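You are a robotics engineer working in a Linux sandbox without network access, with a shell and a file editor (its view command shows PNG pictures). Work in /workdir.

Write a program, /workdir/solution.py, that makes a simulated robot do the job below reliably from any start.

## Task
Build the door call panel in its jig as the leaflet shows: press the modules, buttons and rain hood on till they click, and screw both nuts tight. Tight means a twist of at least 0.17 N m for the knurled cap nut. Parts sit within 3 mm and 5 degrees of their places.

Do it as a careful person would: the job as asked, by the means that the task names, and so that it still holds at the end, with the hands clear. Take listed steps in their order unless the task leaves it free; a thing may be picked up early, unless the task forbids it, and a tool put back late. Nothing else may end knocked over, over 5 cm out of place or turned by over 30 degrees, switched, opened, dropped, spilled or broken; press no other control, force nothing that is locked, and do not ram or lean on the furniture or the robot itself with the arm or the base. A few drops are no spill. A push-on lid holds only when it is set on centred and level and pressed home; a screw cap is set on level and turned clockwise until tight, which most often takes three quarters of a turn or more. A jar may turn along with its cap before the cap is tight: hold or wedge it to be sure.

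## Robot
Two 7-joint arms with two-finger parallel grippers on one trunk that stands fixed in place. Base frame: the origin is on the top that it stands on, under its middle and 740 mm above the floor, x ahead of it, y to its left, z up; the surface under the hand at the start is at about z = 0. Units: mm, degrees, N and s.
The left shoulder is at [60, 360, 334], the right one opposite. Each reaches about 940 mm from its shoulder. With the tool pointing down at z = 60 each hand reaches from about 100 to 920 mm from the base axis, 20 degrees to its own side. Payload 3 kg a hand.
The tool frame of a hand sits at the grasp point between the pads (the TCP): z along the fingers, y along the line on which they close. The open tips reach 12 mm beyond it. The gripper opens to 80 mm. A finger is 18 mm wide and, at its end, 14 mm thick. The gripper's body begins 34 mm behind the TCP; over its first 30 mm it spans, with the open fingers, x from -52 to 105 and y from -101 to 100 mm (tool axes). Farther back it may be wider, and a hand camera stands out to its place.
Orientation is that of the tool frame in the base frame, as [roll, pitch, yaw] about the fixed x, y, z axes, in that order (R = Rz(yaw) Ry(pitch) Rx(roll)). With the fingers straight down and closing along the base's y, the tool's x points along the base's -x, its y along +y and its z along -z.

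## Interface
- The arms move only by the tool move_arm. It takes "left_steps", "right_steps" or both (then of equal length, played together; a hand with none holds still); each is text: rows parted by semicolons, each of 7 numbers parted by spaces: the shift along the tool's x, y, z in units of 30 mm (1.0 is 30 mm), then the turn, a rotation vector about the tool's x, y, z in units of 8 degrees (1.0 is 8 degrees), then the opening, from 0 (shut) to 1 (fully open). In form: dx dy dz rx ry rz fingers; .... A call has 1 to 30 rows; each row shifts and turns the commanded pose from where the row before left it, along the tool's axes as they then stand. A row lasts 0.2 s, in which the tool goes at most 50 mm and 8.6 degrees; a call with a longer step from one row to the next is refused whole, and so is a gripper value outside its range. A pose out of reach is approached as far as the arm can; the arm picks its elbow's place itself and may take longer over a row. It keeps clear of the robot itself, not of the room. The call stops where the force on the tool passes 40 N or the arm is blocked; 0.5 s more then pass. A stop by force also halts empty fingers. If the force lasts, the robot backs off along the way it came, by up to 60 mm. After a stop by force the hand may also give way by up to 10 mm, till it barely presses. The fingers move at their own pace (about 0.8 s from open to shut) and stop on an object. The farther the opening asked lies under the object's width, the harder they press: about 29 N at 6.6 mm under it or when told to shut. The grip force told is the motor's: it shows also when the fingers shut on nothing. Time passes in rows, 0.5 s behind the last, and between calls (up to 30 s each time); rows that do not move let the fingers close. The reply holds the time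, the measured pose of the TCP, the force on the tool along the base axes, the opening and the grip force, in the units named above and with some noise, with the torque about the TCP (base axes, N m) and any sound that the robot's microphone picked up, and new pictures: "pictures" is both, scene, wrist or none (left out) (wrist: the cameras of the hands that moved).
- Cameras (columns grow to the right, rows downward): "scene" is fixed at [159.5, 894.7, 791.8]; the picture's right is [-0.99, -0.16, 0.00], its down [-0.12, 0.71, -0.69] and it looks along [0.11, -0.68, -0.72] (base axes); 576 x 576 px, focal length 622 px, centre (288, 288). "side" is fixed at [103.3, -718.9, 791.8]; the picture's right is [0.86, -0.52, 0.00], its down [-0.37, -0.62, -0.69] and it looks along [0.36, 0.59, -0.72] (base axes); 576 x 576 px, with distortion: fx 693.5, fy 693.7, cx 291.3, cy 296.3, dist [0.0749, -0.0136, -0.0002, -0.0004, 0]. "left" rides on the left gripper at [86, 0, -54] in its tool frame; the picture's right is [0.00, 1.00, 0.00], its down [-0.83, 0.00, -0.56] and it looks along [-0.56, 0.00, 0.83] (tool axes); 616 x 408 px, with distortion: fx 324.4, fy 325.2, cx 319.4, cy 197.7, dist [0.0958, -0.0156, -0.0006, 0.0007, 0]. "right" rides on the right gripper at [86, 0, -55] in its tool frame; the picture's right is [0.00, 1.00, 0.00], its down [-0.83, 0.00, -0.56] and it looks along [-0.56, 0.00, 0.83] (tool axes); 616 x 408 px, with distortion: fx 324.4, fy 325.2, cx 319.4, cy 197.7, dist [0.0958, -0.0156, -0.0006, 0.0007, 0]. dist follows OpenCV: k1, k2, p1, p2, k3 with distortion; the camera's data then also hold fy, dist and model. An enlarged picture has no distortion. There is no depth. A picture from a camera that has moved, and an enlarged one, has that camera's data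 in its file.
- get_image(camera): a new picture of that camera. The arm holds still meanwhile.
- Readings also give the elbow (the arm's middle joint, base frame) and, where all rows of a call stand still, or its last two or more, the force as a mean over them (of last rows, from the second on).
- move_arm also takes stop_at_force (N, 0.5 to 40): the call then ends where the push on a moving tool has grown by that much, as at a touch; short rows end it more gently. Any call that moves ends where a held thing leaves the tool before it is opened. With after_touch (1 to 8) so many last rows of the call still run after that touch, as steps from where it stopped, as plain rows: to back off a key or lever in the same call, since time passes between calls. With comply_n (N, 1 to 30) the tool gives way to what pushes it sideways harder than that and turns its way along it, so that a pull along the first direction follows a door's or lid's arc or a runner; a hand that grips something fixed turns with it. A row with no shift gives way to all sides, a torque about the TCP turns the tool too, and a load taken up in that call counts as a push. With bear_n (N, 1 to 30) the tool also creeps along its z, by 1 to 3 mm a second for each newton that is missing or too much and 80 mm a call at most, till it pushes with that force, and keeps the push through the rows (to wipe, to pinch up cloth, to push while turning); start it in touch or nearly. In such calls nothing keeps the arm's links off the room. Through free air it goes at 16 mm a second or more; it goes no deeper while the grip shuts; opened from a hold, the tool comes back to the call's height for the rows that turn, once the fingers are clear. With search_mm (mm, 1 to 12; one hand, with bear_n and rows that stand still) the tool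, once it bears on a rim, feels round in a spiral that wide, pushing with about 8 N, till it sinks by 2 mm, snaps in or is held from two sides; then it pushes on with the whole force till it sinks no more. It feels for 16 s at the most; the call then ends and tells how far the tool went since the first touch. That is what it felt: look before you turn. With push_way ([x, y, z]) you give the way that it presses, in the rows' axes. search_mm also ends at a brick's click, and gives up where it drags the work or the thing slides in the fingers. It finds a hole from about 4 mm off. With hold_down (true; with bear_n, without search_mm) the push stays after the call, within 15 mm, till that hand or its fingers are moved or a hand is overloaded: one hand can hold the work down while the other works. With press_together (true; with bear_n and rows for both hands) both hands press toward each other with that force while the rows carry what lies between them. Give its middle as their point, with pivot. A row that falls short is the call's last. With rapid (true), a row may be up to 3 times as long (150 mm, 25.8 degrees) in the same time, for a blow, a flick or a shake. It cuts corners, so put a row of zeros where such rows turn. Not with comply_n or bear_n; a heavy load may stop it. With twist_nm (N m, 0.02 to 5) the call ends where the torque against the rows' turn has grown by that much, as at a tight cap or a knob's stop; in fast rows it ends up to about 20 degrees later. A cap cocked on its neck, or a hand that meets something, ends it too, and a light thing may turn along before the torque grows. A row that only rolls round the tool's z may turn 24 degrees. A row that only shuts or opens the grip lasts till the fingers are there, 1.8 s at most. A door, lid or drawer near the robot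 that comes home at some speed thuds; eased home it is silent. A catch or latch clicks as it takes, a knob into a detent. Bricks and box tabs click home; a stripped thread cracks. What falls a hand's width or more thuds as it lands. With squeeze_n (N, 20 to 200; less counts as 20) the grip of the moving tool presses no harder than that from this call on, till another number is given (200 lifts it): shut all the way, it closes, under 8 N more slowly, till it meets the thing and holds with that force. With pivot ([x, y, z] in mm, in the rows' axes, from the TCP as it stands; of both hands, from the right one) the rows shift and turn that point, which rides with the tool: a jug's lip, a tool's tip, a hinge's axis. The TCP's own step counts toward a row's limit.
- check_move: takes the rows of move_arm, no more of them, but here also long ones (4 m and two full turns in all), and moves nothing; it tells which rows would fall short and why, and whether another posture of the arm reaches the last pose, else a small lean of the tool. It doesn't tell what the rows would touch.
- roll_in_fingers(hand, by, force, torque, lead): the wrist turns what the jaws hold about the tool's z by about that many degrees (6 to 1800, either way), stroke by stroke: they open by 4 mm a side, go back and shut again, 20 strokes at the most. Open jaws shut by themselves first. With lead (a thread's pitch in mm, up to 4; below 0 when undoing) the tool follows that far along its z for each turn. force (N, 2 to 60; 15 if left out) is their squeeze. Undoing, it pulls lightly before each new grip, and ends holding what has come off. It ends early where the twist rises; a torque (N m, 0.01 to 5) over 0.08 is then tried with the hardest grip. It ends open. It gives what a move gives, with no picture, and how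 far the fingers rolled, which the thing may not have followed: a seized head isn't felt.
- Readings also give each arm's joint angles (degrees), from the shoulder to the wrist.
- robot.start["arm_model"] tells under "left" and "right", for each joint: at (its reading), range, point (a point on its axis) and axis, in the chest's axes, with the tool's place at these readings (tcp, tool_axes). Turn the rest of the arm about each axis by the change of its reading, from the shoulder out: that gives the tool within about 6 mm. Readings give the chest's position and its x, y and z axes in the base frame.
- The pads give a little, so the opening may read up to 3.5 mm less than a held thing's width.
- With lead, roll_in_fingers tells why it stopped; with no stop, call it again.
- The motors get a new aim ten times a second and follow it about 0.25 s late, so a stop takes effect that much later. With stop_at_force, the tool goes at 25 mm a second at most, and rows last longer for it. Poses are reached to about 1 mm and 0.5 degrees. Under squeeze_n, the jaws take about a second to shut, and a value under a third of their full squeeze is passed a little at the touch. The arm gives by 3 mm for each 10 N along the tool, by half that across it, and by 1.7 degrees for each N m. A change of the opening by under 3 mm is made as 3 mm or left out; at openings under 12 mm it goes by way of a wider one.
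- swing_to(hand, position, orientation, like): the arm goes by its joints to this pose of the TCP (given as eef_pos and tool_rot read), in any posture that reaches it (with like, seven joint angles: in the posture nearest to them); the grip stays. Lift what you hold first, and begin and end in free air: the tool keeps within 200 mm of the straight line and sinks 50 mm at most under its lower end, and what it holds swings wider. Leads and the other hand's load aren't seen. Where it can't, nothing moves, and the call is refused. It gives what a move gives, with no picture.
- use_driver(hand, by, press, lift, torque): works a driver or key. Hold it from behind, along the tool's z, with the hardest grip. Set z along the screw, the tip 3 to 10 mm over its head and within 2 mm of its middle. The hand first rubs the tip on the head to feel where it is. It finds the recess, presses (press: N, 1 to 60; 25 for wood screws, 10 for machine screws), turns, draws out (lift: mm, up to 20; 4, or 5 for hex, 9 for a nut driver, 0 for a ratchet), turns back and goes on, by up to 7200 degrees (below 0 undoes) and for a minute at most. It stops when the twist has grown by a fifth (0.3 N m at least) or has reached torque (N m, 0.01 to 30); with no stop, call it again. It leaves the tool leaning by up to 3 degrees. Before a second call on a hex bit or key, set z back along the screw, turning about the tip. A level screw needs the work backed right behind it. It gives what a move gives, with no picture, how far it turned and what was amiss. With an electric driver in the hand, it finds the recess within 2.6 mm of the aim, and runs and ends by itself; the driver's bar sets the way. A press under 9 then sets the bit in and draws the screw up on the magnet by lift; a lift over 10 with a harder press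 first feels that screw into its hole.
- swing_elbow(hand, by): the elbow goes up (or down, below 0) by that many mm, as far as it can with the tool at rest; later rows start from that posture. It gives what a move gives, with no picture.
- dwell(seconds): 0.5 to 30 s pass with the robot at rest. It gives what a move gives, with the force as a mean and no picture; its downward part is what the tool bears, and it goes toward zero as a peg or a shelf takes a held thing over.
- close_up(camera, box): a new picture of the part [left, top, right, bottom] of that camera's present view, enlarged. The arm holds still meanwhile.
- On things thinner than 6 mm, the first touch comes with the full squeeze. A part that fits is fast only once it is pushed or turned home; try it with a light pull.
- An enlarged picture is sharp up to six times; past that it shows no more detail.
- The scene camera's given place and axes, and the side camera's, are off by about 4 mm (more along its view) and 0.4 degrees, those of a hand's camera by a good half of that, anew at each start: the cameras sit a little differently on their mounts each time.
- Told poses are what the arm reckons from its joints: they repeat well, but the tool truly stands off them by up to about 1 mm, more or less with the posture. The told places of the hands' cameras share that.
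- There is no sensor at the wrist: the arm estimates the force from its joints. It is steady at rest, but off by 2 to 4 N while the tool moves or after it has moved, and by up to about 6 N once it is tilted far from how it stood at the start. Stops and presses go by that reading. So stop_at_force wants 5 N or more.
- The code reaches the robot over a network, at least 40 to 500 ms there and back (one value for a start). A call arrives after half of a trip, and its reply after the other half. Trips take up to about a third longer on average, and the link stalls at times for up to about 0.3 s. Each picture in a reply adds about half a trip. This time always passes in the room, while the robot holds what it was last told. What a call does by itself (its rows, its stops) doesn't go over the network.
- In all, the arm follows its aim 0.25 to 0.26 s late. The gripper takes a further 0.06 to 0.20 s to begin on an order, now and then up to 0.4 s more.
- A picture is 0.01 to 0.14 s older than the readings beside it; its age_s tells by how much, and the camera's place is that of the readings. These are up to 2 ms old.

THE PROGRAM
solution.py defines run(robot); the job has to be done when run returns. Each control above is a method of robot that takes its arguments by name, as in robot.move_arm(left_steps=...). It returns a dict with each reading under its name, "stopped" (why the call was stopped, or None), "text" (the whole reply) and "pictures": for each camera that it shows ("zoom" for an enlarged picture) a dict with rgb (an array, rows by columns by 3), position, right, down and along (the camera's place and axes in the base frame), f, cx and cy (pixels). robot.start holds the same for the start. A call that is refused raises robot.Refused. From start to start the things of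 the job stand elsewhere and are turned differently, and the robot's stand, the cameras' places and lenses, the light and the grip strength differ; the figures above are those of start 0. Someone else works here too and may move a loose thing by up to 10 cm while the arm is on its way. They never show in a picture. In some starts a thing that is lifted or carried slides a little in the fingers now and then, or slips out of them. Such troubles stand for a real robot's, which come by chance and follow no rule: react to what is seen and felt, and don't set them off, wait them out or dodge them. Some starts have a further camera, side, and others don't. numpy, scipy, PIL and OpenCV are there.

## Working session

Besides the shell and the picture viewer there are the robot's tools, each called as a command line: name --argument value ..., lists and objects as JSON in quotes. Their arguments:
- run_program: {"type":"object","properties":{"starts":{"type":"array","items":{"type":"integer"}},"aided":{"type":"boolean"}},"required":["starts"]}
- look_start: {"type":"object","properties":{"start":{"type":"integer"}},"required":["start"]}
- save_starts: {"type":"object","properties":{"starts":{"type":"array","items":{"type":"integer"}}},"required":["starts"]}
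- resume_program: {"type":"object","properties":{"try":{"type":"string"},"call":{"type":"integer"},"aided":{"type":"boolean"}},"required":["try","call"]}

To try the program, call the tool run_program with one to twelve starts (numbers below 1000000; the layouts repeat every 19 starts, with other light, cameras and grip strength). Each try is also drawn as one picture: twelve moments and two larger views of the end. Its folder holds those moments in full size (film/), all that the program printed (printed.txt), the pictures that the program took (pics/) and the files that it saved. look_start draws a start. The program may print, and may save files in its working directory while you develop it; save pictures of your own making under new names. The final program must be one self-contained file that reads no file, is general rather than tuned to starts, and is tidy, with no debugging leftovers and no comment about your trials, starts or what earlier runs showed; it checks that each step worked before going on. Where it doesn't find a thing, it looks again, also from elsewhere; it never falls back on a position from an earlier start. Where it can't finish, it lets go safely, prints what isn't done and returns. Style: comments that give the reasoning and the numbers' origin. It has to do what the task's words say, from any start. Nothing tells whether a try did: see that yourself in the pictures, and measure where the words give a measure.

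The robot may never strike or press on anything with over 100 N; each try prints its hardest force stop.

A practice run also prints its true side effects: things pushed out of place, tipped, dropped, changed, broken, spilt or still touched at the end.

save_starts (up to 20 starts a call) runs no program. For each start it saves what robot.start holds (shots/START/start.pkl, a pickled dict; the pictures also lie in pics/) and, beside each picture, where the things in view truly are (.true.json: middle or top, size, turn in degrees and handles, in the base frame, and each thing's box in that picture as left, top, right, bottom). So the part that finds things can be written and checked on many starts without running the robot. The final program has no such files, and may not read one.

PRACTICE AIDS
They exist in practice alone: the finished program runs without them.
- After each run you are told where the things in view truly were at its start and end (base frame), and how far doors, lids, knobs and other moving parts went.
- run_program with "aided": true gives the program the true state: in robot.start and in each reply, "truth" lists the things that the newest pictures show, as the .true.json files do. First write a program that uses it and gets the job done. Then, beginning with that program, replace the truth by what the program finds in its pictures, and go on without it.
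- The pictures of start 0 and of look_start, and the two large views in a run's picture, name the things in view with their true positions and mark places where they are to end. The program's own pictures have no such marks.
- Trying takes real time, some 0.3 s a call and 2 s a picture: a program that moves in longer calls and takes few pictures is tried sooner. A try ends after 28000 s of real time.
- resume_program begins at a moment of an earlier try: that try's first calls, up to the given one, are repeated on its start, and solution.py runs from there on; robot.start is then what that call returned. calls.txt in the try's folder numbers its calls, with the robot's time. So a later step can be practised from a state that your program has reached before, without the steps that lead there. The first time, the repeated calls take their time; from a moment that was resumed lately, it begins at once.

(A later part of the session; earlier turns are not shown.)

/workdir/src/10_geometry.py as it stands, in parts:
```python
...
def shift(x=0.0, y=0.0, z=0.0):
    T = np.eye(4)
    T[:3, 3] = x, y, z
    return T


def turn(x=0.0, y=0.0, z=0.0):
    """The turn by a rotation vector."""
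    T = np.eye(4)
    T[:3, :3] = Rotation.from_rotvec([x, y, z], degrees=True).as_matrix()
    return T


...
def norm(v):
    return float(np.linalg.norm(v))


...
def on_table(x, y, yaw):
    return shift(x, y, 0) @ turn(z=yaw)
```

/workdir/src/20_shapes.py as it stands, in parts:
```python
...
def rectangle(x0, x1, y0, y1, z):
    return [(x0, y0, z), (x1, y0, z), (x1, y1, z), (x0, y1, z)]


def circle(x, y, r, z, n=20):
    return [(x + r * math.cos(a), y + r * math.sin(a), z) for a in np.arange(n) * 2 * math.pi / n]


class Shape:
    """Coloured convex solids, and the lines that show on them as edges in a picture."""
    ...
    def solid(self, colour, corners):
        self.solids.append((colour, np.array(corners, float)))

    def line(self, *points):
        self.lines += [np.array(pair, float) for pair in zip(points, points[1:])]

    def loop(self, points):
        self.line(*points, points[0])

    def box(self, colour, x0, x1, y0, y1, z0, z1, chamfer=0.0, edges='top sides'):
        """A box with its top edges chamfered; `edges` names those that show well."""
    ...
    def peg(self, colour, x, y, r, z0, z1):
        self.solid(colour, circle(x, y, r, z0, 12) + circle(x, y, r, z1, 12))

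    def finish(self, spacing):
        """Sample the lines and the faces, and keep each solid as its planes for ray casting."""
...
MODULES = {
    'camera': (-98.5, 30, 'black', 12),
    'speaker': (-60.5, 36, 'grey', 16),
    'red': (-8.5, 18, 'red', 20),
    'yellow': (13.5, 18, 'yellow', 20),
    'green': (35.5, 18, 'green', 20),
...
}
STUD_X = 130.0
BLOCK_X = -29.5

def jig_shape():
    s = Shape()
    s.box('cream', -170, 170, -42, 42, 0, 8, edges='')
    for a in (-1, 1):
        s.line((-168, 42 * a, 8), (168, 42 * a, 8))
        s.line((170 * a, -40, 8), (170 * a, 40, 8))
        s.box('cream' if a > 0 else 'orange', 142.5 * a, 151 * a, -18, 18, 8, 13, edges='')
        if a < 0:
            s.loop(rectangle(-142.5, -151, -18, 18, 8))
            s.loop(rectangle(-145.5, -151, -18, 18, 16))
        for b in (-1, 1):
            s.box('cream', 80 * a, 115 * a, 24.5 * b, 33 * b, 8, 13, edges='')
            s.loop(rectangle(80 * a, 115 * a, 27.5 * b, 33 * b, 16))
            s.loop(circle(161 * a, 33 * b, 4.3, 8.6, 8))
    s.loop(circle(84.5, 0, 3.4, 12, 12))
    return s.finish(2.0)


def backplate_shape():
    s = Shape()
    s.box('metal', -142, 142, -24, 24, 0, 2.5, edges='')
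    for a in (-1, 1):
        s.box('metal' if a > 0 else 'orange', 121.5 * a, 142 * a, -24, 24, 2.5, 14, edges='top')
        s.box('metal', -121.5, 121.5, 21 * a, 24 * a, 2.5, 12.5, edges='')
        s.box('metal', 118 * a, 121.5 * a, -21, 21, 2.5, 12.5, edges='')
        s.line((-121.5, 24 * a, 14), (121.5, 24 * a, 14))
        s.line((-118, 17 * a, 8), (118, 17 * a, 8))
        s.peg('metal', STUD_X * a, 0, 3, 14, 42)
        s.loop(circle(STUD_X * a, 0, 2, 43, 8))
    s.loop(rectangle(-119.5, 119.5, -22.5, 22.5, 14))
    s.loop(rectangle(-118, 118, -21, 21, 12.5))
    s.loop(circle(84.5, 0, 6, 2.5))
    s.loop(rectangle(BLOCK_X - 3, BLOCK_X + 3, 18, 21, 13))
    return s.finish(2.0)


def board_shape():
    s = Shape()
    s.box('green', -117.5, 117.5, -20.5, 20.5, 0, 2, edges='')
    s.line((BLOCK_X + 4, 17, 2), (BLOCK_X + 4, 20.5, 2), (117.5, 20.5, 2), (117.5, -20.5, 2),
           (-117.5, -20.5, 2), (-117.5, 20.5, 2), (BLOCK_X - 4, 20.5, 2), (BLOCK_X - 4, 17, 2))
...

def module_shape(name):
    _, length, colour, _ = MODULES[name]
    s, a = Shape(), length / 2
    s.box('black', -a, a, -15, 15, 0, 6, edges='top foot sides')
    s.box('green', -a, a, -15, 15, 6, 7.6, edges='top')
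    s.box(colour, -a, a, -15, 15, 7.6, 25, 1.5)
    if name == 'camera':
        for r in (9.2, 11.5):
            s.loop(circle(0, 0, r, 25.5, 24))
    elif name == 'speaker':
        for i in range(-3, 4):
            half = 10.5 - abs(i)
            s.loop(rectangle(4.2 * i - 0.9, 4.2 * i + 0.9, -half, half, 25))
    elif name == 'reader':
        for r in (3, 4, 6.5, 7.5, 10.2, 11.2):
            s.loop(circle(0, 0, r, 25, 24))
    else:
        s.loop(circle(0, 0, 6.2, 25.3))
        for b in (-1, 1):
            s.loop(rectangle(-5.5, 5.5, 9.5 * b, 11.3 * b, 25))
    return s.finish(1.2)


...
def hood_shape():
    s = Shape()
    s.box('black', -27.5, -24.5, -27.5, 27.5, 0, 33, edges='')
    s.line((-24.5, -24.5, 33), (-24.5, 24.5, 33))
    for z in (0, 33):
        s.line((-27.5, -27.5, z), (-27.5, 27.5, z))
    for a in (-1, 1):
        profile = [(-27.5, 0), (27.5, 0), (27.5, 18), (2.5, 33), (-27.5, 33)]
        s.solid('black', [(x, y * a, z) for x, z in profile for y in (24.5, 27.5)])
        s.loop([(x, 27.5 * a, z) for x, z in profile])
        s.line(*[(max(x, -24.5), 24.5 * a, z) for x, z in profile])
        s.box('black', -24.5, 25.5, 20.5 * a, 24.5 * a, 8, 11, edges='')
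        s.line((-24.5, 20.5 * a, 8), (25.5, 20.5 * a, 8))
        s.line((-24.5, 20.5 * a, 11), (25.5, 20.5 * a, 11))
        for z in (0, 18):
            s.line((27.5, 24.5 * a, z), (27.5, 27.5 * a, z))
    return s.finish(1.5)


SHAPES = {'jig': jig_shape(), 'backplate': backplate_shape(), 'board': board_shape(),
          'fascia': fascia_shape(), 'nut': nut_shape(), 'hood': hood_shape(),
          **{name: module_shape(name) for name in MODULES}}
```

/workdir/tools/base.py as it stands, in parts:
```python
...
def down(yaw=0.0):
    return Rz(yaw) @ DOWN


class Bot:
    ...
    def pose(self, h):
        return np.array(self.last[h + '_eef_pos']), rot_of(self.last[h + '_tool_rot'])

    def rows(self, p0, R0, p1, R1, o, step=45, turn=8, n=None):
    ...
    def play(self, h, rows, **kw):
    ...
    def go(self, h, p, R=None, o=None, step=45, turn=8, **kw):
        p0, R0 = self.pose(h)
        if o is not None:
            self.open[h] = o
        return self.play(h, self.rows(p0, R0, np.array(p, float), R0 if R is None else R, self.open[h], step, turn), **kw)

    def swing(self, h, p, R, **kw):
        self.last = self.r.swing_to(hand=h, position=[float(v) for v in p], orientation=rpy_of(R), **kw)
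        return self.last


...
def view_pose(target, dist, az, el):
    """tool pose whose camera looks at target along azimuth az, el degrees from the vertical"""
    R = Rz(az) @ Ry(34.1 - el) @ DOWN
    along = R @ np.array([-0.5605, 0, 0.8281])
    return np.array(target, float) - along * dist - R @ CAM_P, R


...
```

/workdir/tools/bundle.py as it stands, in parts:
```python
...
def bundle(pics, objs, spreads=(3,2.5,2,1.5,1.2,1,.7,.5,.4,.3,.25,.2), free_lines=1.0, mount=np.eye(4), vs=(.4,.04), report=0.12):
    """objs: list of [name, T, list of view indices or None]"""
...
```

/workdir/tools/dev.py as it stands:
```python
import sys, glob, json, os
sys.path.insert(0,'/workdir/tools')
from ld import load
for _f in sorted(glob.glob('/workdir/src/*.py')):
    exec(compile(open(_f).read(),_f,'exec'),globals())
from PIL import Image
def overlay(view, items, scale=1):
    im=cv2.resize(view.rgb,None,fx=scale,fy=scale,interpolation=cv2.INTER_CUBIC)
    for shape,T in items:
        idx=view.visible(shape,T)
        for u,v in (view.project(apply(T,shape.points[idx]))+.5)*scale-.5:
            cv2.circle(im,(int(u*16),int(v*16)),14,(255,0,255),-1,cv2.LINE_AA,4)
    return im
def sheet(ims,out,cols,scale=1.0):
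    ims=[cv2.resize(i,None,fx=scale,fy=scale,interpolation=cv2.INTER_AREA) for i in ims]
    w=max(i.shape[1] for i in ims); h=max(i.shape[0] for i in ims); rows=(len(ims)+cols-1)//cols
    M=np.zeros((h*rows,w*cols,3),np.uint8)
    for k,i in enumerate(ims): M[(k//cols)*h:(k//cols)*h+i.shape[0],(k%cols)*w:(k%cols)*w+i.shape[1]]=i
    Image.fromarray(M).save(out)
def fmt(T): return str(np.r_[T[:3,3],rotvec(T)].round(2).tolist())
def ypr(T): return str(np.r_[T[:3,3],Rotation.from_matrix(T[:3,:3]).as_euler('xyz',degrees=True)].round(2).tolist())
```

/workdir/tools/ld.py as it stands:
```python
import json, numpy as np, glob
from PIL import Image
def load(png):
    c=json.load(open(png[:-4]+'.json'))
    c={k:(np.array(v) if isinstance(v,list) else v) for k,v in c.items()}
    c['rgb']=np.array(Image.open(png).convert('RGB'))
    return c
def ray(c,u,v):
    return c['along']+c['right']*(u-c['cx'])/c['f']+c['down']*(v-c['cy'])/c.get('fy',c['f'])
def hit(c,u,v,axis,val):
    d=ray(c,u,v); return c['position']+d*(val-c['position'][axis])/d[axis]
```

View /workdir/view/a.png

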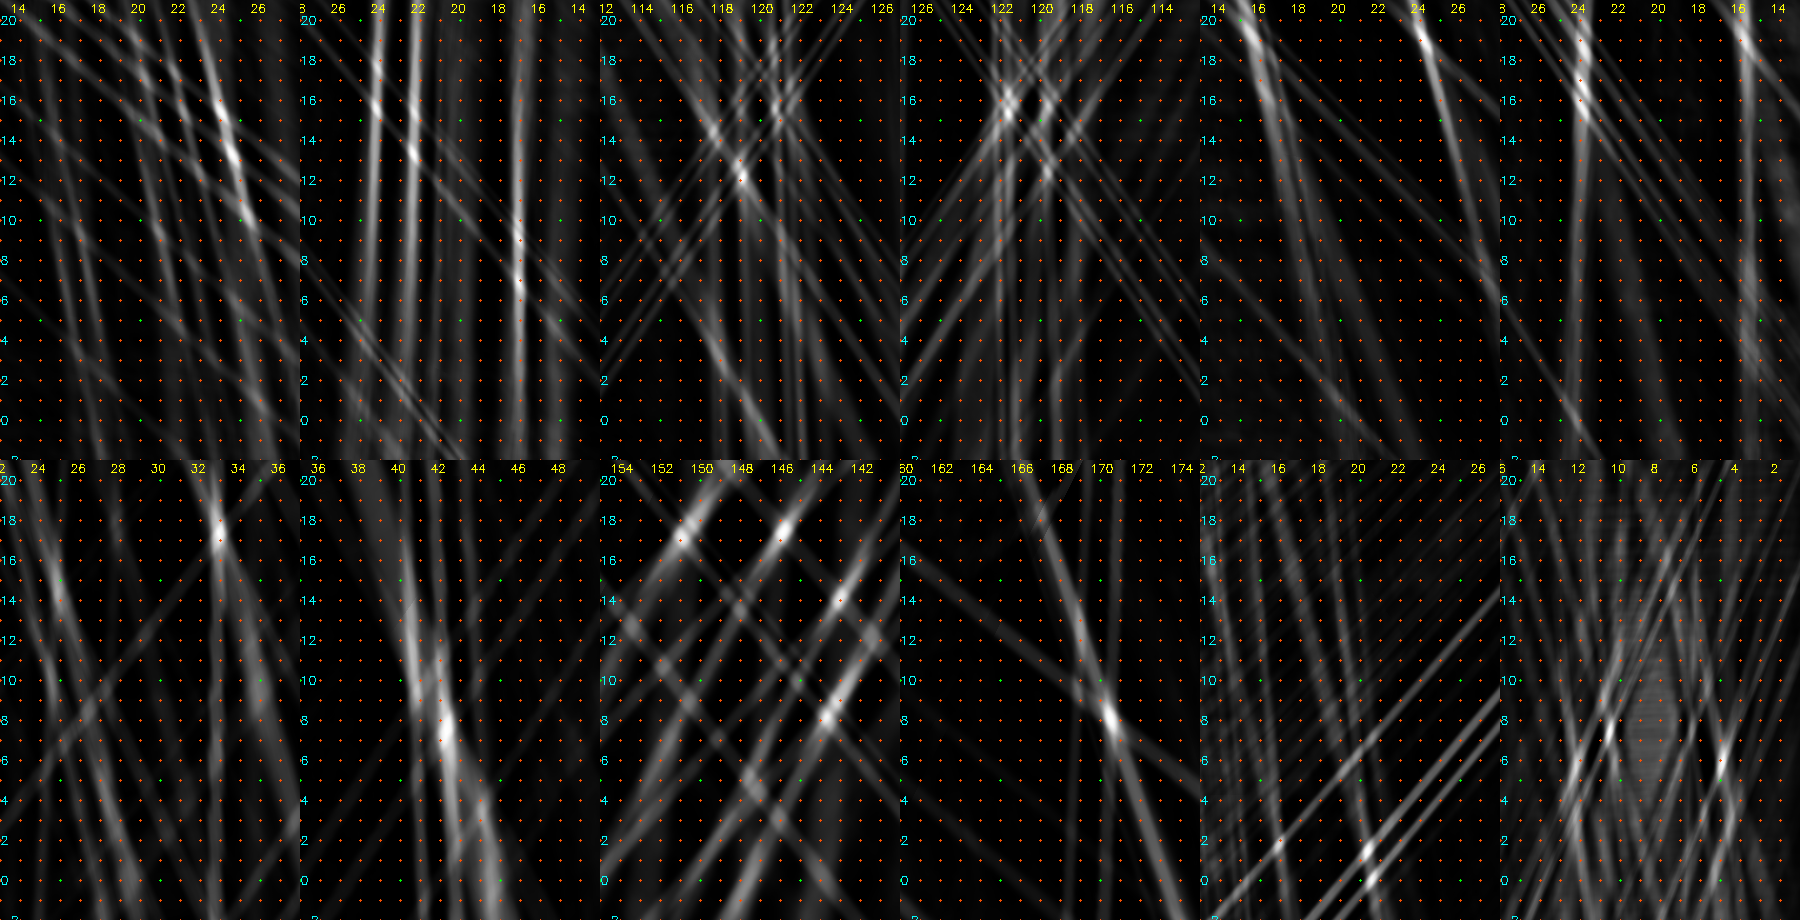

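```bash
cd /workdir; python3 - <<'E'
import re
s=open('src/20_shapes.py').read()
a=s.index('def jig_shape'); b=s.index('def module_shape')
s=s[:a]+'''def jig_shape():
    s = Shape()
    s.box('cream', -170.5, 170.5, -42.3, 42.3, 0, 8, 1.2, edges='')
    for a in (-1, 1):
        s.line((-168, 42.3 * a, 6.8), (168, 42.3 * a, 6.8))
        s.line((170.5 * a, -40, 6.8), (170.5 * a, 40, 6.8))
        profile = [(0, 8), (0, 14), (3, 17), (8, 17), (8, 8)]     # a stop, with its lead-in
        ends = [[((142.8 + d) * a, y, z) for d, z in profile] for y in (-18, 18)]
        s.solid('cream' if a > 0 else 'orange', ends[0] + ends[1])
        s.loop([ends[0][2], ends[0][3], ends[1][3], ends[1][2]])
        if a < 0:
            s.loop(rectangle(-142.8, -150.8, -18, 18, 8))
            s.line(ends[0][1], ends[1][1])
        for b in (-1, 1):
            ends = [[(x * a, (24.8 + d) * b, z) for d, z in profile] for x in (80, 115.2)]
            s.solid('cream', ends[0] + ends[1])
            s.line(ends[0][2], ends[0][3], ends[1][3], ends[1][2])
            s.line(ends[0][1], ends[1][1])
            s.loop(circle(161.3 * a, 33.3 * b, 4.3, 9, 8))
    s.loop(circle(84.5, 0, 3.4, 12, 12))
    return s.finish(2.0)


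def backplate_shape():
    s = Shape()
    s.box('metal', -142, 142, -24, 24, 0, 3, edges='')
    for a in (-1, 1):
        s.box('metal' if a > 0 else 'orange', 121 * a, 142 * a, -24, 24, 3, 15, edges='top')
        profile = [(0, 3), (0, 13.8), (1.2, 15), (3, 15), (3, 3)]     # a wall, with its lead-in
        s.solid('metal', [(x, (21 + d) * a, z) for d, z in profile for x in (-121, 121)])
        s.solid('metal', [((118 + d) * a, y, z) for d, z in profile for y in (-21, 21)])
        s.box('metal', -118, 118, 17 * a, 21 * a, 3, 9, edges='')
        for y, z in ((24, 15), (17, 9), (17, 3)):
            s.line((-118, y * a, z), (118, y * a, z))
        s.peg('metal', STUD_X * a, 0, 3, 15, 42)
        s.loop(circle(STUD_X * a, 0, 2, 43, 8))
    s.loop(rectangle(-119.2, 119.2, -22.2, 22.2, 15))
    s.loop(rectangle(-118, 118, -21, 21, 13.8))
    s.loop(circle(84.5, 0, 6, 3))
    s.line((BLOCK_X - 3, 21, 14), (BLOCK_X - 3, 17.7, 14), (BLOCK_X + 3, 17.7, 14),
           (BLOCK_X + 3, 21, 14))
    return s.finish(2.0)


def board_shape():
    s = Shape()
    s.box('green', -117.5, 117.5, -20.5, 20.5, 0, 1.6, edges='')
    for z in (0, 1.6):
        s.line((BLOCK_X + 4, 17, z), (BLOCK_X + 4, 20.5, z), (117.5, 20.5, z), (117.5, -20.5, z),
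               (-117.5, -20.5, z), (-117.5, 20.5, z), (BLOCK_X - 4, 20.5, z), (BLOCK_X - 4, 17, z))
    s.box('orange', BLOCK_X - 6, BLOCK_X + 6, -14, 14, 1.6, 16.6, edges='top foot sides')
    for x, _, colour, length in MODULES.values():
        s.box(colour, x - 3.5, x + 3.5, -length / 2, length / 2, 1.6, 7.1, 1.5, 'top foot')
    return s.finish(2.0)


def fascia_shape():
    s = Shape()
    bars = [-118]
    for x, length, _, _ in MODULES.values():
        window = [x - length / 2 - 0.75, x + length / 2 + 0.75]
        s.loop(rectangle(*window, -15.75, 15.75, 19.5))
        bars += window
    for x0, x1 in zip(bars[::2], bars[1::2] + [118]):
        s.box('metal', x0, x1, -15.75, 15.75, 17, 19.5, edges='')
    for a in (-1, 1):
        s.box('metal', -142, 142, 21.5 * a, 24 * a, 0, 17, edges='')
        s.box('metal', -118, 118, 15.75 * a, 24 * a, 17, 19.5, edges='')
        s.box('metal', 118 * a, 142 * a, -24, 24, 0, 19.5, edges='top')
        s.line((-118, 24 * a, 19.5), (118, 24 * a, 19.5))
        s.line((-142, 24 * a, 17), (142, 24 * a, 17))
        s.loop(circle(STUD_X * a, 0, 3.6, 19.5, 16))
    return s.finish(2.0)


'''+s[b:]
open('src/20_shapes.py','w').write(s)
E
cat >> tools/bundle.py <<'E'
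def circles(nm,offs,stats):
    s=SHAPES[nm]; i=0; L=s.lines
    while i<len(L):
        j=i
        while j+1<len(L) and np.allclose(L[j][1],L[j+1][0]) and not np.allclose(L[j][1],L[i][0]): j+=1
        if j-i>=7 and norm(L[i][1]-L[i][0])<3.7:
            mid=np.array([l.mean(0) for l in L[i:j+1]]); c=mid.mean(0); rad=(mid-c)/np.linalg.norm(mid-c,axis=1)[:,None]; o=offs[nm][i:j+1]; st=stats[nm][i:j+1].sum(0)
            print('  circle',nm,c.round(1),'r %.1f'%norm(L[i][0]-c),'dc',(o.mean(0)*[2,2,1]).round(1),'dr %.1f'%(o*rad).sum(1).mean(),'s%.1f'%(st[1]/max(st[0],1)))
        i=j+1
E
echo "[circles(o[0],offs,stats) for o in objs]" >> tools/b1.py
python3 tools/b1.py 0.75 | cut -c1-70
cat > tools/b2.py <<'E'
from bundle import *
Z=sorted(glob.glob('runs/005_start4/pics/*zoom.png')); Y=sorted(glob.glob('runs/006_start4/pics/*zoom.png'))
pics=[load(p) for p in Z[8:23]+Y[38:41]+Y[34:38]]
def lying(x,y,yaw): return on_table(x,y,yaw)@shift(0,0,9)@turn(y=90)@shift(0,0,-13)
objs=[['camera',on_table(513,-26,7),[0,1,2]],['yellow',lying(440,-92,39),[3,4,5]],['reader',on_table(407,65,-173),[6,7,8]],['hood',on_table(415,-176,96),[9,10,11]],['speaker',on_table(205,-93,-92),[12,13,14]],['green',lying(517,101,-19),[15,16,17]],['hood',on_table(415,-176,96),[18,19,20,21]]]
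views,mount,offs,stats=bundle(pics,objs,report=float(sys.argv[1]))
[circles(n,offs,stats) for n in offs]
sheet([overlay(views[i],[(SHAPES[o[0]],o[1]) for o in objs if i in o[2]]) for i in (1,4,7,10,11,12,15,16,20)],'view/a.png',3,.8)
E
python3 tools/b2.py 0.6 | cut -c1-70
```

```text
mount [-0.69, 1.26, 2.47, -0.2, -0.05, -0.22] view dev rms [0.19 0.23 
jig [255.66, 249.84, 0.55, -0.05, 0.06, -90.01]
backplate [355.98, 269.14, 0.22, 0.06, -0.08, -88.01]
fascia [434.77, 273.54, -0.3, -0.05, 0.03, -88.1]
board [168.83, 539.73, 0.37, 0.07, 0.03, -115.89]
== backplate support 0.83
  -121 -24 15 > -121 24 15 : -0.6 . 0.5 s1.0
  -118 -24 15 > 118 -24 15 : . 1.7 0.2 s0.9
  -118 -17 3 > 118 -17 3 : . -0.2 4.3 s1.0
  121 -24 15 > 142 -24 15 : . 0.3 -0.9 s0.9
  -118 24 15 > 118 24 15 : . 0.4 -1.7 s0.9
  -118 17 3 > 118 17 3 : . 0.6 -0.6 s0.5
  119.2 -22.2 15 > 119.2 22.2 15 : 1.4 . 0.5 s0.9
  -119.2 22.2 15 > -119.2 -22.2 15 : -0.5 . 0.5 s0.9
  -118 -21 13.8 > 118 -21 13.8 : . 0.5 -0.8 s0.6
  118 -21 13.8 > 118 21 13.8 : 1.0 . -1.8 s0.9
  118 21 13.8 > -118 21 13.8 : . 1.1 1.5 s0.9
  -118 21 13.8 > -118 -21 13.8 : -1.7 . -1.4 s0.8
  -32.5 17.7 14 > -26.5 17.7 14 : . -0.6 1.0 s0.6
== board support 0.92
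  -25.5 20.5 1.6 > 117.5 20.5 1.6 : . 0.3 -1.7 s1.0
  -117.5 20.5 1.6 > -33.5 20.5 1.6 : . 0.2 -1.7 s0.9
  -23.5 14 1.6 > -35.5 14 1.6 : . 1.2 -1.0 s0.8
  -100.5 4.5 7.1 > -100.5 -4.5 7.1 : . . 0.9 s0.9
  -62.5 -6.5 7.1 > -58.5 -6.5 7.1 : . 0.9 1.1 s0.5
  -57 8 1.6 > -64 8 1.6 : . 0.3 -2.6 s0.5
  -10.5 -8.5 7.1 > -6.5 -8.5 7.1 : . 0.8 1.0 s0.6
  11.5 -8.5 7.1 > 15.5 -8.5 7.1 : . 1.1 -0.3 s0.8
  15.5 -8.5 7.1 > 15.5 8.5 7.1 : 1.6 . -1.0 s0.9
  32 10 5.6 > 32 -10 5.6 : . . -0.8 s0.9
  33.5 -8.5 7.1 > 37.5 -8.5 7.1 : . -1.6 -1.0 s0.9
  32 10 1.6 > 32 -10 1.6 : 0.1 . 1.6 s0.9
  55.5 -8.5 7.1 > 59.5 -8.5 7.1 : . -1.8 -1.2 s0.9
  55.5 8.5 7.1 > 55.5 -8.5 7.1 : -1.6 . -0.6 s0.8
== fascia support 0.92
  -118 -24 19.5 > 118 -24 19.5 : . 0.2 -2.3 s0.9
== jig support 0.91
  circle jig [-161.3  -33.3    9. ] r 4.3 dc [0.7 1.  0.2] dr -0.0 s0.
  circle jig [-161.3   33.3    9. ] r 4.3 dc [ 0.8 -1.1 -0.1] dr 0.2 s
  circle jig [161.3 -33.3   9. ] r 4.3 dc [-0.7  1.2  0. ] dr 0.2 s0.8
  circle jig [161.3  33.3   9. ] r 4.3 dc [-1.  -0.7 -0.3] dr -0.1 s0.
  circle jig [84.5 -0.  12. ] r 3.4 dc [-0.  -0.4  0.3] dr 0.6 s0.9
  circle backplate [-130.    0.   43.] r 2.0 dc [ 0.4 -0.1 -0.4] dr 0.
  circle backplate [130.   0.  43.] r 2.0 dc [-0.2 -0.1 -0.4] dr -0.1 
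  circle backplate [84.5 -0.   3. ] r 6.0 dc [ 0.1 -0.2  0.1] dr 0.3 s
  circle fascia [-130.     0.    19.5] r 3.6 dc [0.6 0.1 0. ] dr -0.2 
  circle fascia [130.    0.   19.5] r 3.6 dc [-1.  -0.   0.1] dr -0.3 
mount [-0.83, -1.67, 2.56, 0.4, 0.2, -0.17] view dev rms [0.37 0.31 0.
camera [512.32, -26.56, 1.05, -0.04, -0.07, 6.97]
yellow [430.26, -100.36, 9.35, -22.09, 89.92, 16.71]
reader [406.41, 64.14, 1.15, 0.01, 0.07, -173.23]
hood [414.89, -177.11, 0.93, -0.09, -0.13, 96.48]
speaker [203.92, -93.12, 0.68, 0.07, -0.0, -91.46]
green [502.96, 105.43, 9.08, -16.49, 89.91, -34.97]
hood [415.02, -176.66, 1.07, -0.06, -0.12, 96.61]
== camera support 0.92
  -15 15 0 > -15 -15 0 : 0.2 . -0.9 s0.9
  13.5 13.5 25 > -13.5 13.5 25 : . 1.6 -1.5 s0.8
  -13.5 13.5 25 > -13.5 -13.5 25 : -1.4 . -1.9 s1.0
== green support 0.75
  -9 -15 6 > 9 -15 6 : . -0.2 -3.4 s0.8
  9 -15 6 > 9 15 6 : . . . s0.0
  -9 15 6 > -9 -15 6 : 1.0 . -0.6 s0.6
  -9 -15 0 > 9 -15 0 : . 0.2 2.0 s0.8
  9 -15 0 > 9 15 0 : -0.1 . 3.3 s0.8
  9 15 0 > -9 15 0 : . . 3.0 s0.8
  -9 15 0 > -9 -15 0 : -1.4 . 1.0 s0.7
  -9 -15 0 > -9 -15 6 : -0.5 0.3 . s0.6
  9 -15 0 > 9 -15 6 : -0.8 0.3 . s0.5
  9 15 0 > 9 15 6 : . . . s0.0
  -9 15 0 > -9 15 6 : -1.0 . . s0.6
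  -9 -15 7.6 > 9 -15 7.6 : . -1.4 -2.9 s0.7
  -9 15 7.6 > -9 -15 7.6 : 1.0 . -2.2 s0.6
  -9 -15 23.5 > 9 -15 23.5 : . -1.8 -1.7 s0.6
  -9 15 23.5 > -9 -15 23.5 : 2.5 . 0.5 s0.9
  -7.5 -13.5 25 > 7.5 -13.5 25 : . 0.7 -2.1 s0.9
  7.5 13.5 25 > -7.5 13.5 25 : . 0.7 0.9 s1.0
  -7.5 13.5 25 > -7.5 -13.5 25 : 1.2 . -1.1 s0.9
  -9 -15 7.6 > -9 -15 23.5 : -0.8 0.3 . s1.0
  9 -15 7.6 > 9 -15 23.5 : -1.1 0.3 . s1.0
  -9 15 7.6 > -9 15 23.5 : -1.0 . . s1.0
  -5.5 -9.5 25 > 5.5 -9.5 25 : . -0.7 -0.6 s0.7
== hood support 0.79
  -27.5 -27.5 0 > -27.5 27.5 0 : -0.3 . 0.6 s0.8
  -27.5 -27.5 0 > 27.5 -27.5 0 : . -0.3 -0.1 s0.0
  -24.5 -20.5 8 > 25.5 -20.5 8 : . 0.1 0.8 s0.9
  -24.5 -20.5 11 > 25.5 -20.5 11 : . 0.6 0.5 s0.7
  -27.5 27.5 0 > 27.5 27.5 0 : . -1.1 -1.0 s0.8
  -24.5 24.5 0 > 27.5 24.5 0 : . -0.9 0.7 s0.2
  -24.5 20.5 8 > 25.5 20.5 8 : . 0.2 2.9 s0.7
  -24.5 20.5 11 > 25.5 20.5 11 : . . 0.7 s0.8
== reader support 0.97
  -20 -15 6 > 20 -15 6 : . 0.6 0.5 s1.0
  20 15 6 > -20 15 6 : . -0.6 0.5 s1.0
  18.5 -13.5 25 > 18.5 13.5 25 : 1.4 . -1.8 s1.0
  -20 15 7.6 > -20 15 23.5 : 0.2 0.6 . s0.9
== speaker support 0.92
  -16.5 -13.5 25 > 16.5 -13.5 25 : . -1.4 -1.6 s1.0
  -16.5 13.5 25 > -16.5 -13.5 25 : -1.5 . -1.3 s0.7
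  9.3 -8.5 25 > 9.3 8.5 25 : -0.4 . -0.6 s0.4
  13.5 -7.5 25 > 13.5 7.5 25 : -0.4 . -0.6 s0.4
== yellow support 0.86
  -9 -15 6 > 9 -15 6 : . -0.6 0.7 s0.9
  9 15 6 > -9 15 6 : . -0.5 0.5 s0.7
  -9 15 6 > -9 -15 6 : 0.8 . 0.2 s0.7
  9 -15 0 > 9 15 0 : 2.3 . 1.0 s0.9
  9 15 0 > 9 15 6 : 0.3 -0.6 . s0.9
  9 15 23.5 > -9 15 23.5 : . . -0.8 s0.9
  -9 15 23.5 > -9 -15 23.5 : -0.9 . -0.4 s0.8
  9 15 7.6 > 9 15 23.5 : -0.6 . . s1.0
  circle camera [-0.  -0.  25.5] r 9.2 dc [ 0.  -0.   0.1] dr -0.3 s0.
  circle camera [-0.  -0.  25.5] r 11.5 dc [ 0.  -0.   0.2] dr 0.0 s1.
  circle green [-0.  -0.  25.3] r 6.2 dc [0.  0.1 0.1] dr 0.1 s0.6
  circle reader [-0.  0. 25.] r 3.0 dc [-0. -0.  0.] dr -0.0 s1.0
  circle reader [-0.  0. 25.] r 4.0 dc [-0. -0.  0.] dr 0.1 s1.0
  circle reader [-0. -0. 25.] r 6.5 dc [-0. -0.  0.] dr 0.1 s1.0
  circle reader [-0. -0. 25.] r 7.5 dc [-0. -0.  0.] dr 0.2 s1.0
  circle reader [-0.  0. 25.] r 10.2 dc [-0. -0.  0.] dr -0.0 s1.0
  circle reader [-0. -0. 25.] r 11.2 dc [-0. -0.  0.] dr 0.1 s1.0
  circle yellow [-0.  -0.  25.3] r 6.2 dc [ 0.  -0.1  0.1] dr 0.0 s1.0
```

View /workdir/view/a.png

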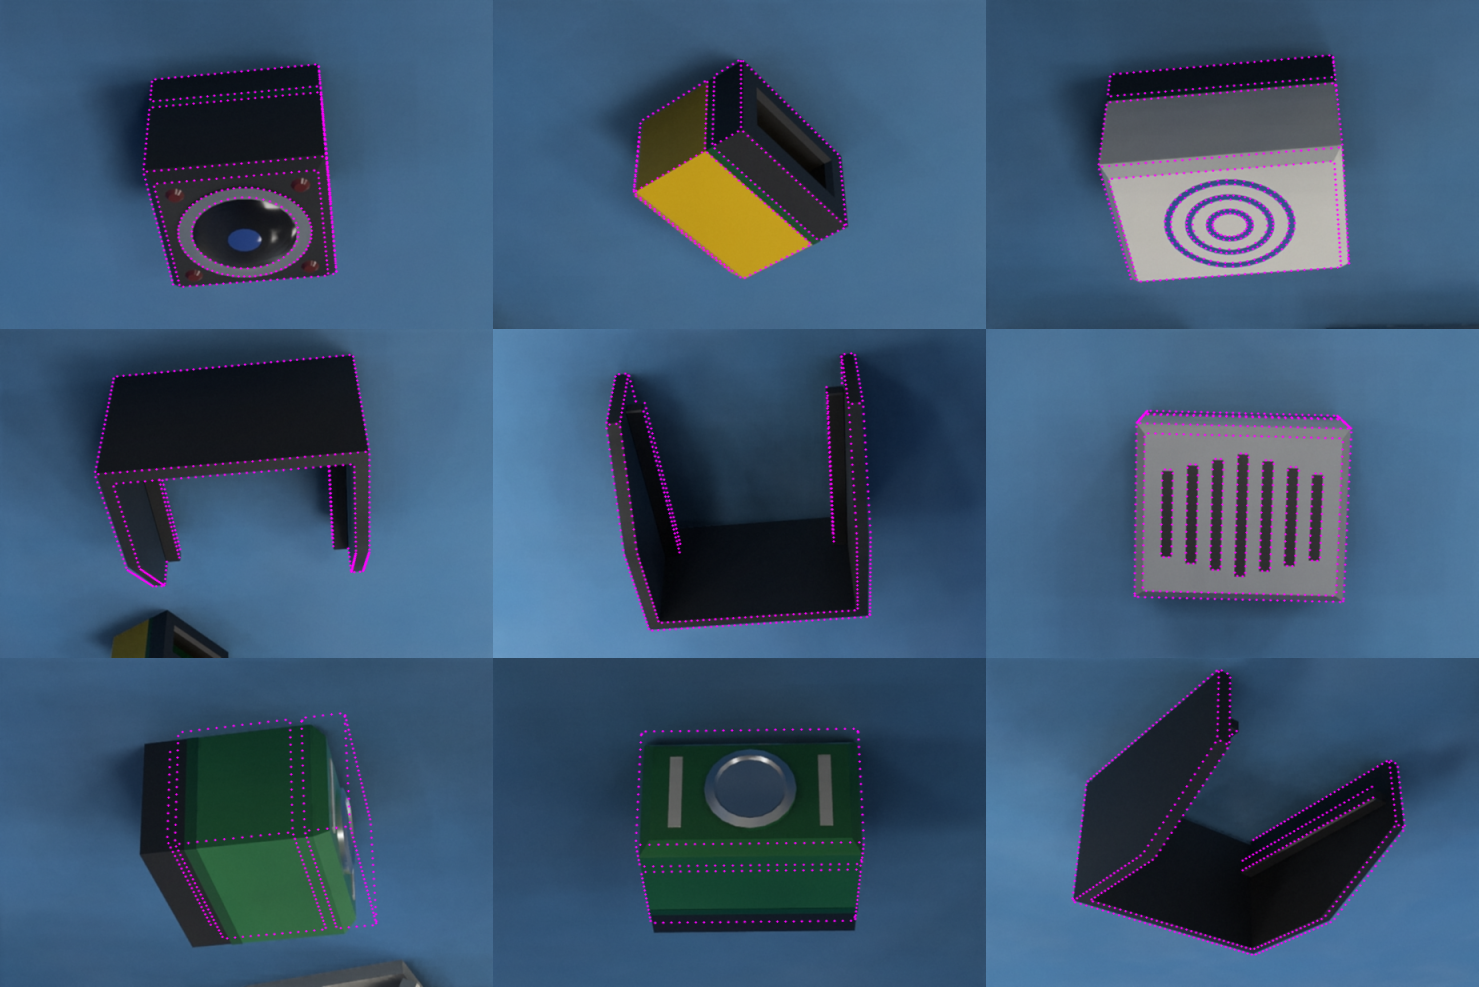

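```bash
cd /workdir; python3 - <<'E'
s=open('src/20_shapes.py').read()
s=s.replace("STUD_X = 130.0","STUD_X = 129.5").replace("circle(161.3 * a, 33.3 * b, 4.3, 9, 8)","circle(160.5 * a, 32.3 * b, 4.4, 9, 8)").replace("circle(84.5, 0, 3.4, 12, 12)","circle(84.5, 0, 3.8, 12, 12)").replace("circle(STUD_X * a, 0, 3.6, 19.5, 16)","circle(STUD_X * a, 0, 3.4, 19.5, 16)")
s=s.replace("20.5 * a, 24.5 * a, 8, 11,","20.5 * a, 24.5 * a, 9, 12,").replace("""        s.line((-24.5, 20.5 * a, 8), (25.5, 20.5 * a, 8))
        s.line((-24.5, 20.5 * a, 11), (25.5, 20.5 * a, 11))
""","""        for z in (9, 12):
            s.line((-24.5, 20.5 * a, z), (25.5, 20.5 * a, z), (25.5, 24.5 * a, z))
""").replace("""    s.line((-24.5, -24.5, 33), (-24.5, 24.5, 33))
    for z in (0, 33):
""","""    for z in (0, 33):
        s.line((-24.5, -24.5, z), (-24.5, 24.5, z))
""").replace("for r in (9.2, 11.5)","for r in (9, 11.5)")
s=s.replace("""        for b in (-1, 1):
            s.loop(rectangle(-5.5, 5.5, 9.5 * b, 11.3 * b, 25))
""","""        for b in (-1, 1):
            s.loop(rectangle(-5.5, 5.5, 9.5 * b, 11.3 * b, 25))
        s.loop(rectangle(-4.8, 4.8, -11.3, 11.3, 0))
""")
open('src/20_shapes.py','w').write(s)
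E
cat > src/50_chain.py <<'E'


# ---------------------------------------------------------------------------------------------
# The arms' kinematics, to choose postures and to keep the links off the room
# ---------------------------------------------------------------------------------------------

class Chain:
    """One arm, built from robot.start['arm_model']. All methods take many postures at once."""

    def __init__(self, model, chest):
        self.at = np.array(model['at'])
        self.limits = np.array(model['range'])
        self.points = np.array(model['point']) + chest
        self.axes = np.array(model['axis']) / np.linalg.norm(model['axis'], axis=1)[:, None]
        self.tool = shift(*(np.array(model['tcp']) + chest))
        self.tool[:3, :3] = Rotation.from_matrix(np.array(model['tool_axes']).T).as_matrix()
        self.shoulder = self.points[0]
        self.cross = np.cross(np.eye(3), self.axes[:, None])

    def forward(self, q):
        """Tool positions, tool axes, and the joints' points and axes."""
        angle = np.radians(np.atleast_2d(q) - self.at)[..., None, None]
        R, p = np.broadcast_to(np.eye(3), (len(angle), 3, 3)), np.zeros((len(angle), 3))
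        points, axes = [], []
        for i, K in enumerate(self.cross):
            points.append(R @ self.points[i] + p)
            axes.append(R @ self.axes[i])
            R = R @ (np.eye(3) + np.sin(angle[:, i]) * K + (1 - np.cos(angle[:, i])) * K @ K)
            p = points[-1] - R @ self.points[i]
        return R @ self.tool[:3, 3] + p, R @ self.tool[:3, :3], np.stack(points, 1), np.stack(axes, 1)

    def solve(self, T, seeds, rounds=40, margin=3.0):
        """Damped Newton steps from each seed; gives the postures and which of them reach T."""
        low, high = self.limits[:, 0] + margin, self.limits[:, 1] - margin
        q = np.clip(np.atleast_2d(seeds), low, high).astype(float)
        for _ in range(rounds):
            p, R, points, axes = self.forward(q)
            # A turn is weighed as the way it makes 250 mm out, about the hand's length.
            error = np.hstack([T[..., :3, 3] - p, 250 * Rotation.from_matrix(
                T[..., :3, :3] @ R.transpose(0, 2, 1)).as_rotvec()])
            miss = np.linalg.norm(error, axis=1)
            if miss.max() < 0.3:
                break
            J = np.concatenate([np.cross(axes, p[:, None] - points), 250 * axes], 2)
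            for _ in range(2):      # the second pass leaves out joints that run into a limit
                step = J @ np.linalg.solve(J.transpose(0, 2, 1) @ J + 100 * np.eye(6), error[..., None])
                step = np.degrees(step[..., 0])
                J = J * ~(((q <= low) & (step < 0)) | ((q >= high) & (step > 0)))[..., None]
            q = np.clip(q + step / np.maximum(np.abs(step).max(1, keepdims=True) / 25, 1), low, high)
        return q, miss < 1.0
E
cat > tools/k1.py <<'E'
from dev import *
import pickle,time
d=pickle.load(open('shots/1/start.pkl','rb'))
ch=Chain(d['arm_model']['left'],np.array(d['chest position']))
DOWN=turn(y=180)
rng=np.random.default_rng(0)
for yaw in (-19,71,161,-109):
  for z in (15,120):
    T=on_table(216,528,yaw)@shift(z=z)@DOWN
    seeds=rng.uniform(ch.limits[:,0],ch.limits[:,1],(200,7)); t=time.time()
    q,ok=ch.solve(T,seeds); q=q[ok]
    m=np.minimum(q-ch.limits[:,0],ch.limits[:,1]-q).min(1)
    print(yaw,z,ok.sum(),round(time.time()-t,3)); 
    for i in np.argsort(-m)[:2]: print('    ',q[i].round(0),m[i].round(1), ch.forward(q[i])[2][0,3].round(0))
E
python3 tools/k1.py
```

```text
-19 15 93 0.042
     [ -62.   19.   -3.  160. -125.   -1.   41.] 13.9 [141. 523. 605.]
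     [ -50.   21.   -7.  154. -150.   -5.   75.] 13.8 [174. 514. 598.]
-19 120 25 0.038
     [-146.  -12.   89.  158. -151.  -25.   78.] 7.7 [160. 392. 643.]
     [  35.   13.  -92.  158. -149.  -26.   75.] 7.3 [163. 389. 642.]
71 15 104 0.038
     [ -41.   21.    7.  157.  139.   -4. -102.] 17.4 [209. 474. 601.]
     [-37.  20.   6. 159. 131.  -3. -91.] 15.4 [213. 463. 603.]
71 120 31 0.038
     [  34.   11.  -90.  157. -153.  -25. -190.] 8.0 [156. 395. 644.]
     [  35.   15.  -94.  159. -144.  -27. -201.] 6.2 [172. 382. 640.]
161 15 104 0.038
     [ -53.   21.   -7.  156. -141.   -4. -118.] 17.8 [165. 517. 600.]
     [ -54.   21.   -7.  157. -138.   -4. -121.] 17.2 [162. 518. 601.]
161 120 28 0.038
     [-128.   11.   89.  157.  154.  -25.  -33.] 8.1 [ 88. 458. 644.]
     [-129.   15.   93.  159.  145.  -26.  -23.] 6.5 [ 76. 471. 641.]
-109 15 70 0.039
     [-41.  21.   7. 156. 141.  -4.  76.] 17.7 [209. 476. 601.]
     [ -51.   21.   -7.  155. -148.   -5.  -18.] 16.0 [172. 515. 599.]
-109 120 24 0.04
     [  32.    9.  -87.  157. -158.  -24.   -4.] 6.5 [150. 401. 645.]
     [  32.    8.  -86.  157. -159.  -24.   -2.] 4.6 [147. 403. 646.]
```

```bash
cd /workdir; cat > tools/e5.py <<'E'

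def run(robot):
    b = Bot(robot)
    np.set_printoptions(precision=2, suppress=True, linewidth=150)
    def st(h, tag):
        L = b.last
        print(tag, L['time'], L[h + '_eef_pos'], L[h + '_tool_rot'], L[h + '_joint angles'], L[h + '_contact_force'], L['stopped'])
    for h in ('left', 'right'):
        p, R = b.pose(h)
        b.go(h, [p[0] - 80, p[1], 430])
    b.swing('left', [330, 600, 450], down(30)); st('left', 'park')
    for (x, y) in ((330, -250), (330, 150)):
        p, R = view_pose([x, y, 0], 520, 0, 0)
        b.swing('right', p, R); st('right', 'survey')
        r = robot.close_up(camera='right', box=[0, 0, 616, 408])
        print(r['text'], r['pictures']['zoom']['rgb'].shape, r['pictures']['zoom']['f'])
    r = robot.close_up(camera='right', box=[100, 0, 500, 400])
    print(r['text'], r['pictures']['zoom']['rgb'].shape, r['pictures']['zoom']['f'])
    for tgt, az, el, d in (([0, 0, 100], 170, 55, 550), ([0, 0, 100], 130, 60, 500)):
        p, R = view_pose(tgt, d, az, el)
        try:
            b.swing('right', p, R); st('right', 'mast')
            robot.close_up(camera='right', box=[0, 0, 616, 408])
        except robot.Refused as e:
            print(e)
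    b.swing('right', [255, 270, 100], down(90)); st('right', 'swing')
    for i in range(2):
        b.play('right', [[0] * 6 + [1]]); st('right', 'zero')
    for i in range(4):
        b.play('right', [[0.01, 0, 0, 0, 0, 0, 1]]); st('right', '0.3mm')
    for i in range(4):
        b.play('right', [[-0.01, 0, 0, 0, 0, 0, 1]]); st('right', '-0.3mm')
    for i in range(3):
        b.play('right', [[0, 0, 0, 0, 0, 0.02, 1]]); st('right', '0.16deg')
    for i in range(3):
        b.go('right', [255, 380, 70], down(90)); st('right', 'go')
    b.go('right', [255, 200, 200], down(90)); st('right', 'go')
    for tgt in ([100, 0, 100], [40, 0, 60], [0, 0, 250], [38, -77, 15]):
        p, R = b.pose('right')
        print(tgt, robot.check_move(right_steps='; '.join(' '.join('%.4f' % v for v in r) for r in b.rows(p, R, np.array(tgt, float), R, 1, 100, 100)))['text'][:400])
    b.swing('right', [400, -400, 300], down(0))
    b.swing('left', [230, 545, 90], down(-19), like=[-55, 15, -5, 165, -135, -15, 55]); st('left', 'near')
    b.go('left', [216, 528, 40], down(-19), step=20); st('left', 'down')
    robot.get_image(camera='scene')
    b.go('left', [216, 528, 40], down(-19), step=20); st('left', 'down')
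    b.go('left', [216, 528, 100], down(-19), step=20); st('left', 'up')
    b.go('left', [350, 450, 150], down(-19), step=20); st('left', 'out')
    b.go('left', [400, 300, 150], down(-90), step=20); st('left', 'out')
E
cat tools/base.py tools/e5.py > solution.py
```

```text
(no output)
```

run_program --starts '[1]' --aided true

```text
start 1: the program ran to its end; ended at 61 s after 42 calls; force stops 0; side effects: none; picture: runs/007_start1/film.png
truly, at the start (base frame, mm): panel backplate middle [339.0, 197.0, 21.0], turned -95.0 degrees; long bus board middle [246.0, 518.0, 9.0], turned -19.0 degrees; panel fascia middle [460.0, 156.0, 10.0], turned 97.0 degrees; camera module middle [120.0, -23.0, 13.0], turned 123.0 degrees; speaker module middle [339.0, -88.0, 13.0], turned 51.0 degrees; red flat button middle [372.0, -188.0, 9.0], turned -35.0 degrees; yellow flat button middle [92.0, -154.0, 9.0], turned -126.0 degrees; green flat button middle [485.0, -287.0, 9.0], turned -26.0 degrees; blue flat button middle [305.0, -252.0, 9.0], turned -57.0 degrees; reader module middle [238.0, -162.0, 13.0], turned -54.0 degrees; knurled cap nut middle [238.0, -37.0, 7.0], turned 98.0 degrees; knurled cap nut middle [280.0, -95.0, 7.0], turned 159.0 degrees; rain hood middle [455.0, -220.0, 17.0], turned 174.0 degrees; leaflet middle [642.0, 131.0, 133.0], turned -98.0 degrees; sealed screw tub middle [696.0, -350.0, 32.0], turned -86.0 degrees; wire reel middle [686.0, -460.0, 24.0], turned -83.0 degrees
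truly, at the end (base frame, mm): panel backplate middle [339.0, 197.0, 21.0], turned -95.0 degrees; long bus board middle [246.0, 518.0, 9.0], turned -19.0 degrees; panel fascia middle [460.0, 156.0, 10.0], turned 97.0 degrees; camera module middle [120.0, -23.0, 13.0], turned 123.0 degrees; speaker module middle [339.0, -88.0, 13.0], turned 51.0 degrees; red flat button middle [372.0, -188.0, 9.0], turned -35.0 degrees; yellow flat button middle [92.0, -154.0, 9.0], turned -126.0 degrees; green flat button middle [485.0, -287.0, 9.0], turned -26.0 degrees; blue flat button middle [305.0, -252.0, 9.0], turned -57.0 degrees; reader module middle [238.0, -162.0, 13.0], turned -54.0 degrees; knurled cap nut middle [238.0, -37.0, 7.0], turned 98.0 degrees; knurled cap nut middle [280.0, -95.0, 7.0], turned 159.0 degrees; rain hood middle [455.0, -220.0, 17.0], turned 174.0 degrees; leaflet middle [642.0, 131.0, 133.0], turned -98.0 degrees; sealed screw tub middle [696.0, -350.0, 32.0], turned -86.0 degrees; wire reel middle [686.0, -460.0, 24.0], turned -83.0 degrees
.0, 0.4, -0.9] None
-0.3mm 34.6 [254.8, 270.2, 100.0] [179.8, 0.1, -90.1] [55.3, 38.4, 19.3, 101.3, -17.2, 43.0, -6.6] [0.0, -0.5, -0.5] None
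0.16deg 35.6 [254.8, 270.2, 99.9] [179.8, 0.1, -90.1] [55.3, 38.4, 19.3, 101.4, -17.2, 43.0, -6.6] [0.0, -0.5, -0.4] None
0.16deg 36.7 [254.8, 270.2, 99.9] [179.8, 0.1, -90.1] [55.3, 38.4, 19.3, 101.4, -17.2, 43.0, -6.6] [-0.1, -0.5, -0.4] None
0.16deg 37.8 [254.8, 270.2, 99.8] [179.8, 0.1, -90.6] [55.3, 38.4, 19.2, 101.4, -17.1, 43.0, -6.2] [0.1, -0.7, -0.3] None
go 38.9 [254.9, 302.4, 91.1] [-179.9, -0.1, -90.2] [57.9, 44.1, 18.5, 92.4, -17.9, 46.5, -5.9] [-0.2, -1.0, -0.1] None
go 40.0 [255.0, 301.9, 91.1] [-180.0, -0.1, -90.3] [57.8, 44.0, 18.5, 92.6, -17.8, 46.3, -5.9] [0.1, -0.3, 0.3] None
go 41.0 [255.0, 301.9, 91.0] [-180.0, -0.1, -90.3] [57.8, 44.0, 18.5, 92.6, -17.8, 46.3, -5.9] [0.1, -0.2, 0.4] None
go 42.7 [255.2, 199.5, 199.3] [-180.0, 0.1, -90.4] [47.7, 18.3, 24.0, 117.0, -10.1, 46.6, -12.0] [0.7, -0.1, -0.3] None
[100, 0, 100] right hand would fall short: row 3 (row 3: the arm would meet the robot's body; short by 14.0 mm and 0.0 degrees; no clear posture reaches the last pose from here; it does with the tool turned by [-11.0, 11.0, 0.0] degrees about the base axes)
[40, 0, 60] right hand would fall short: row 4 (row 4: the arm would meet the robot's body; short by 63.0 mm and 0.0 degrees; no clear posture reaches the last pose from here)
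[0, 0, 250] right hand would fall short: row 4 (row 4: the arm would meet the robot's body; short by 65.0 mm and 0.0 degrees; no clear posture reaches the last pose from here)
[38, -77, 15] right hand would fall short: row 3, 4 (row 3: the arm would meet the robot's body; short by 39.0 mm and 0.0 degrees; another posture of the arm reaches the last pose)
near 51.9 [229.7, 544.5, 89.6] [179.8, 0.2, 161.0] [-7.8, 12.3, -47.9, 153.3, -152.6, -20.3, 80.1] [0.8, 0.7, 0.7] None
down 53.5 [216.1, 528.1, 40.7] [179.9, -0.3, 161.0] [-34.5, 16.2, -25.9, 158.5, -135.8, -9.6, 57.7] [1.6, 1.7, 1.5] None
down 55.1 [216.0, 528.4, 40.2] [-179.6, -0.1, 161.0] [-35.6, 16.6, -25.2, 158.2, -135.6, -10.0, 57.1] [-0.4, 1.1, 2.2] None
up 56.5 [215.6, 528.2, 100.0] [179.9, 0.2, 161.2] [4.2, 8.3, -58.5, 156.6, -158.7, -20.2, 87.1] [-0.6, 0.7, 0.6] None
out 59.4 [348.8, 449.4, 147.2] [179.8, 0.4, 160.7] [40.9, 12.8, -64.9, 143.2, -157.9, -32.7, 118.5] [-0.7, 1.5, -0.9] None
out 61.2 [374.2, 383.2, 152.2] [179.2, 0.9, 129.4] [41.1, 10.1, -50.2, 140.6, -164.9, -32.6, 108.2] [1.4, 2.3, 1.6] None
```

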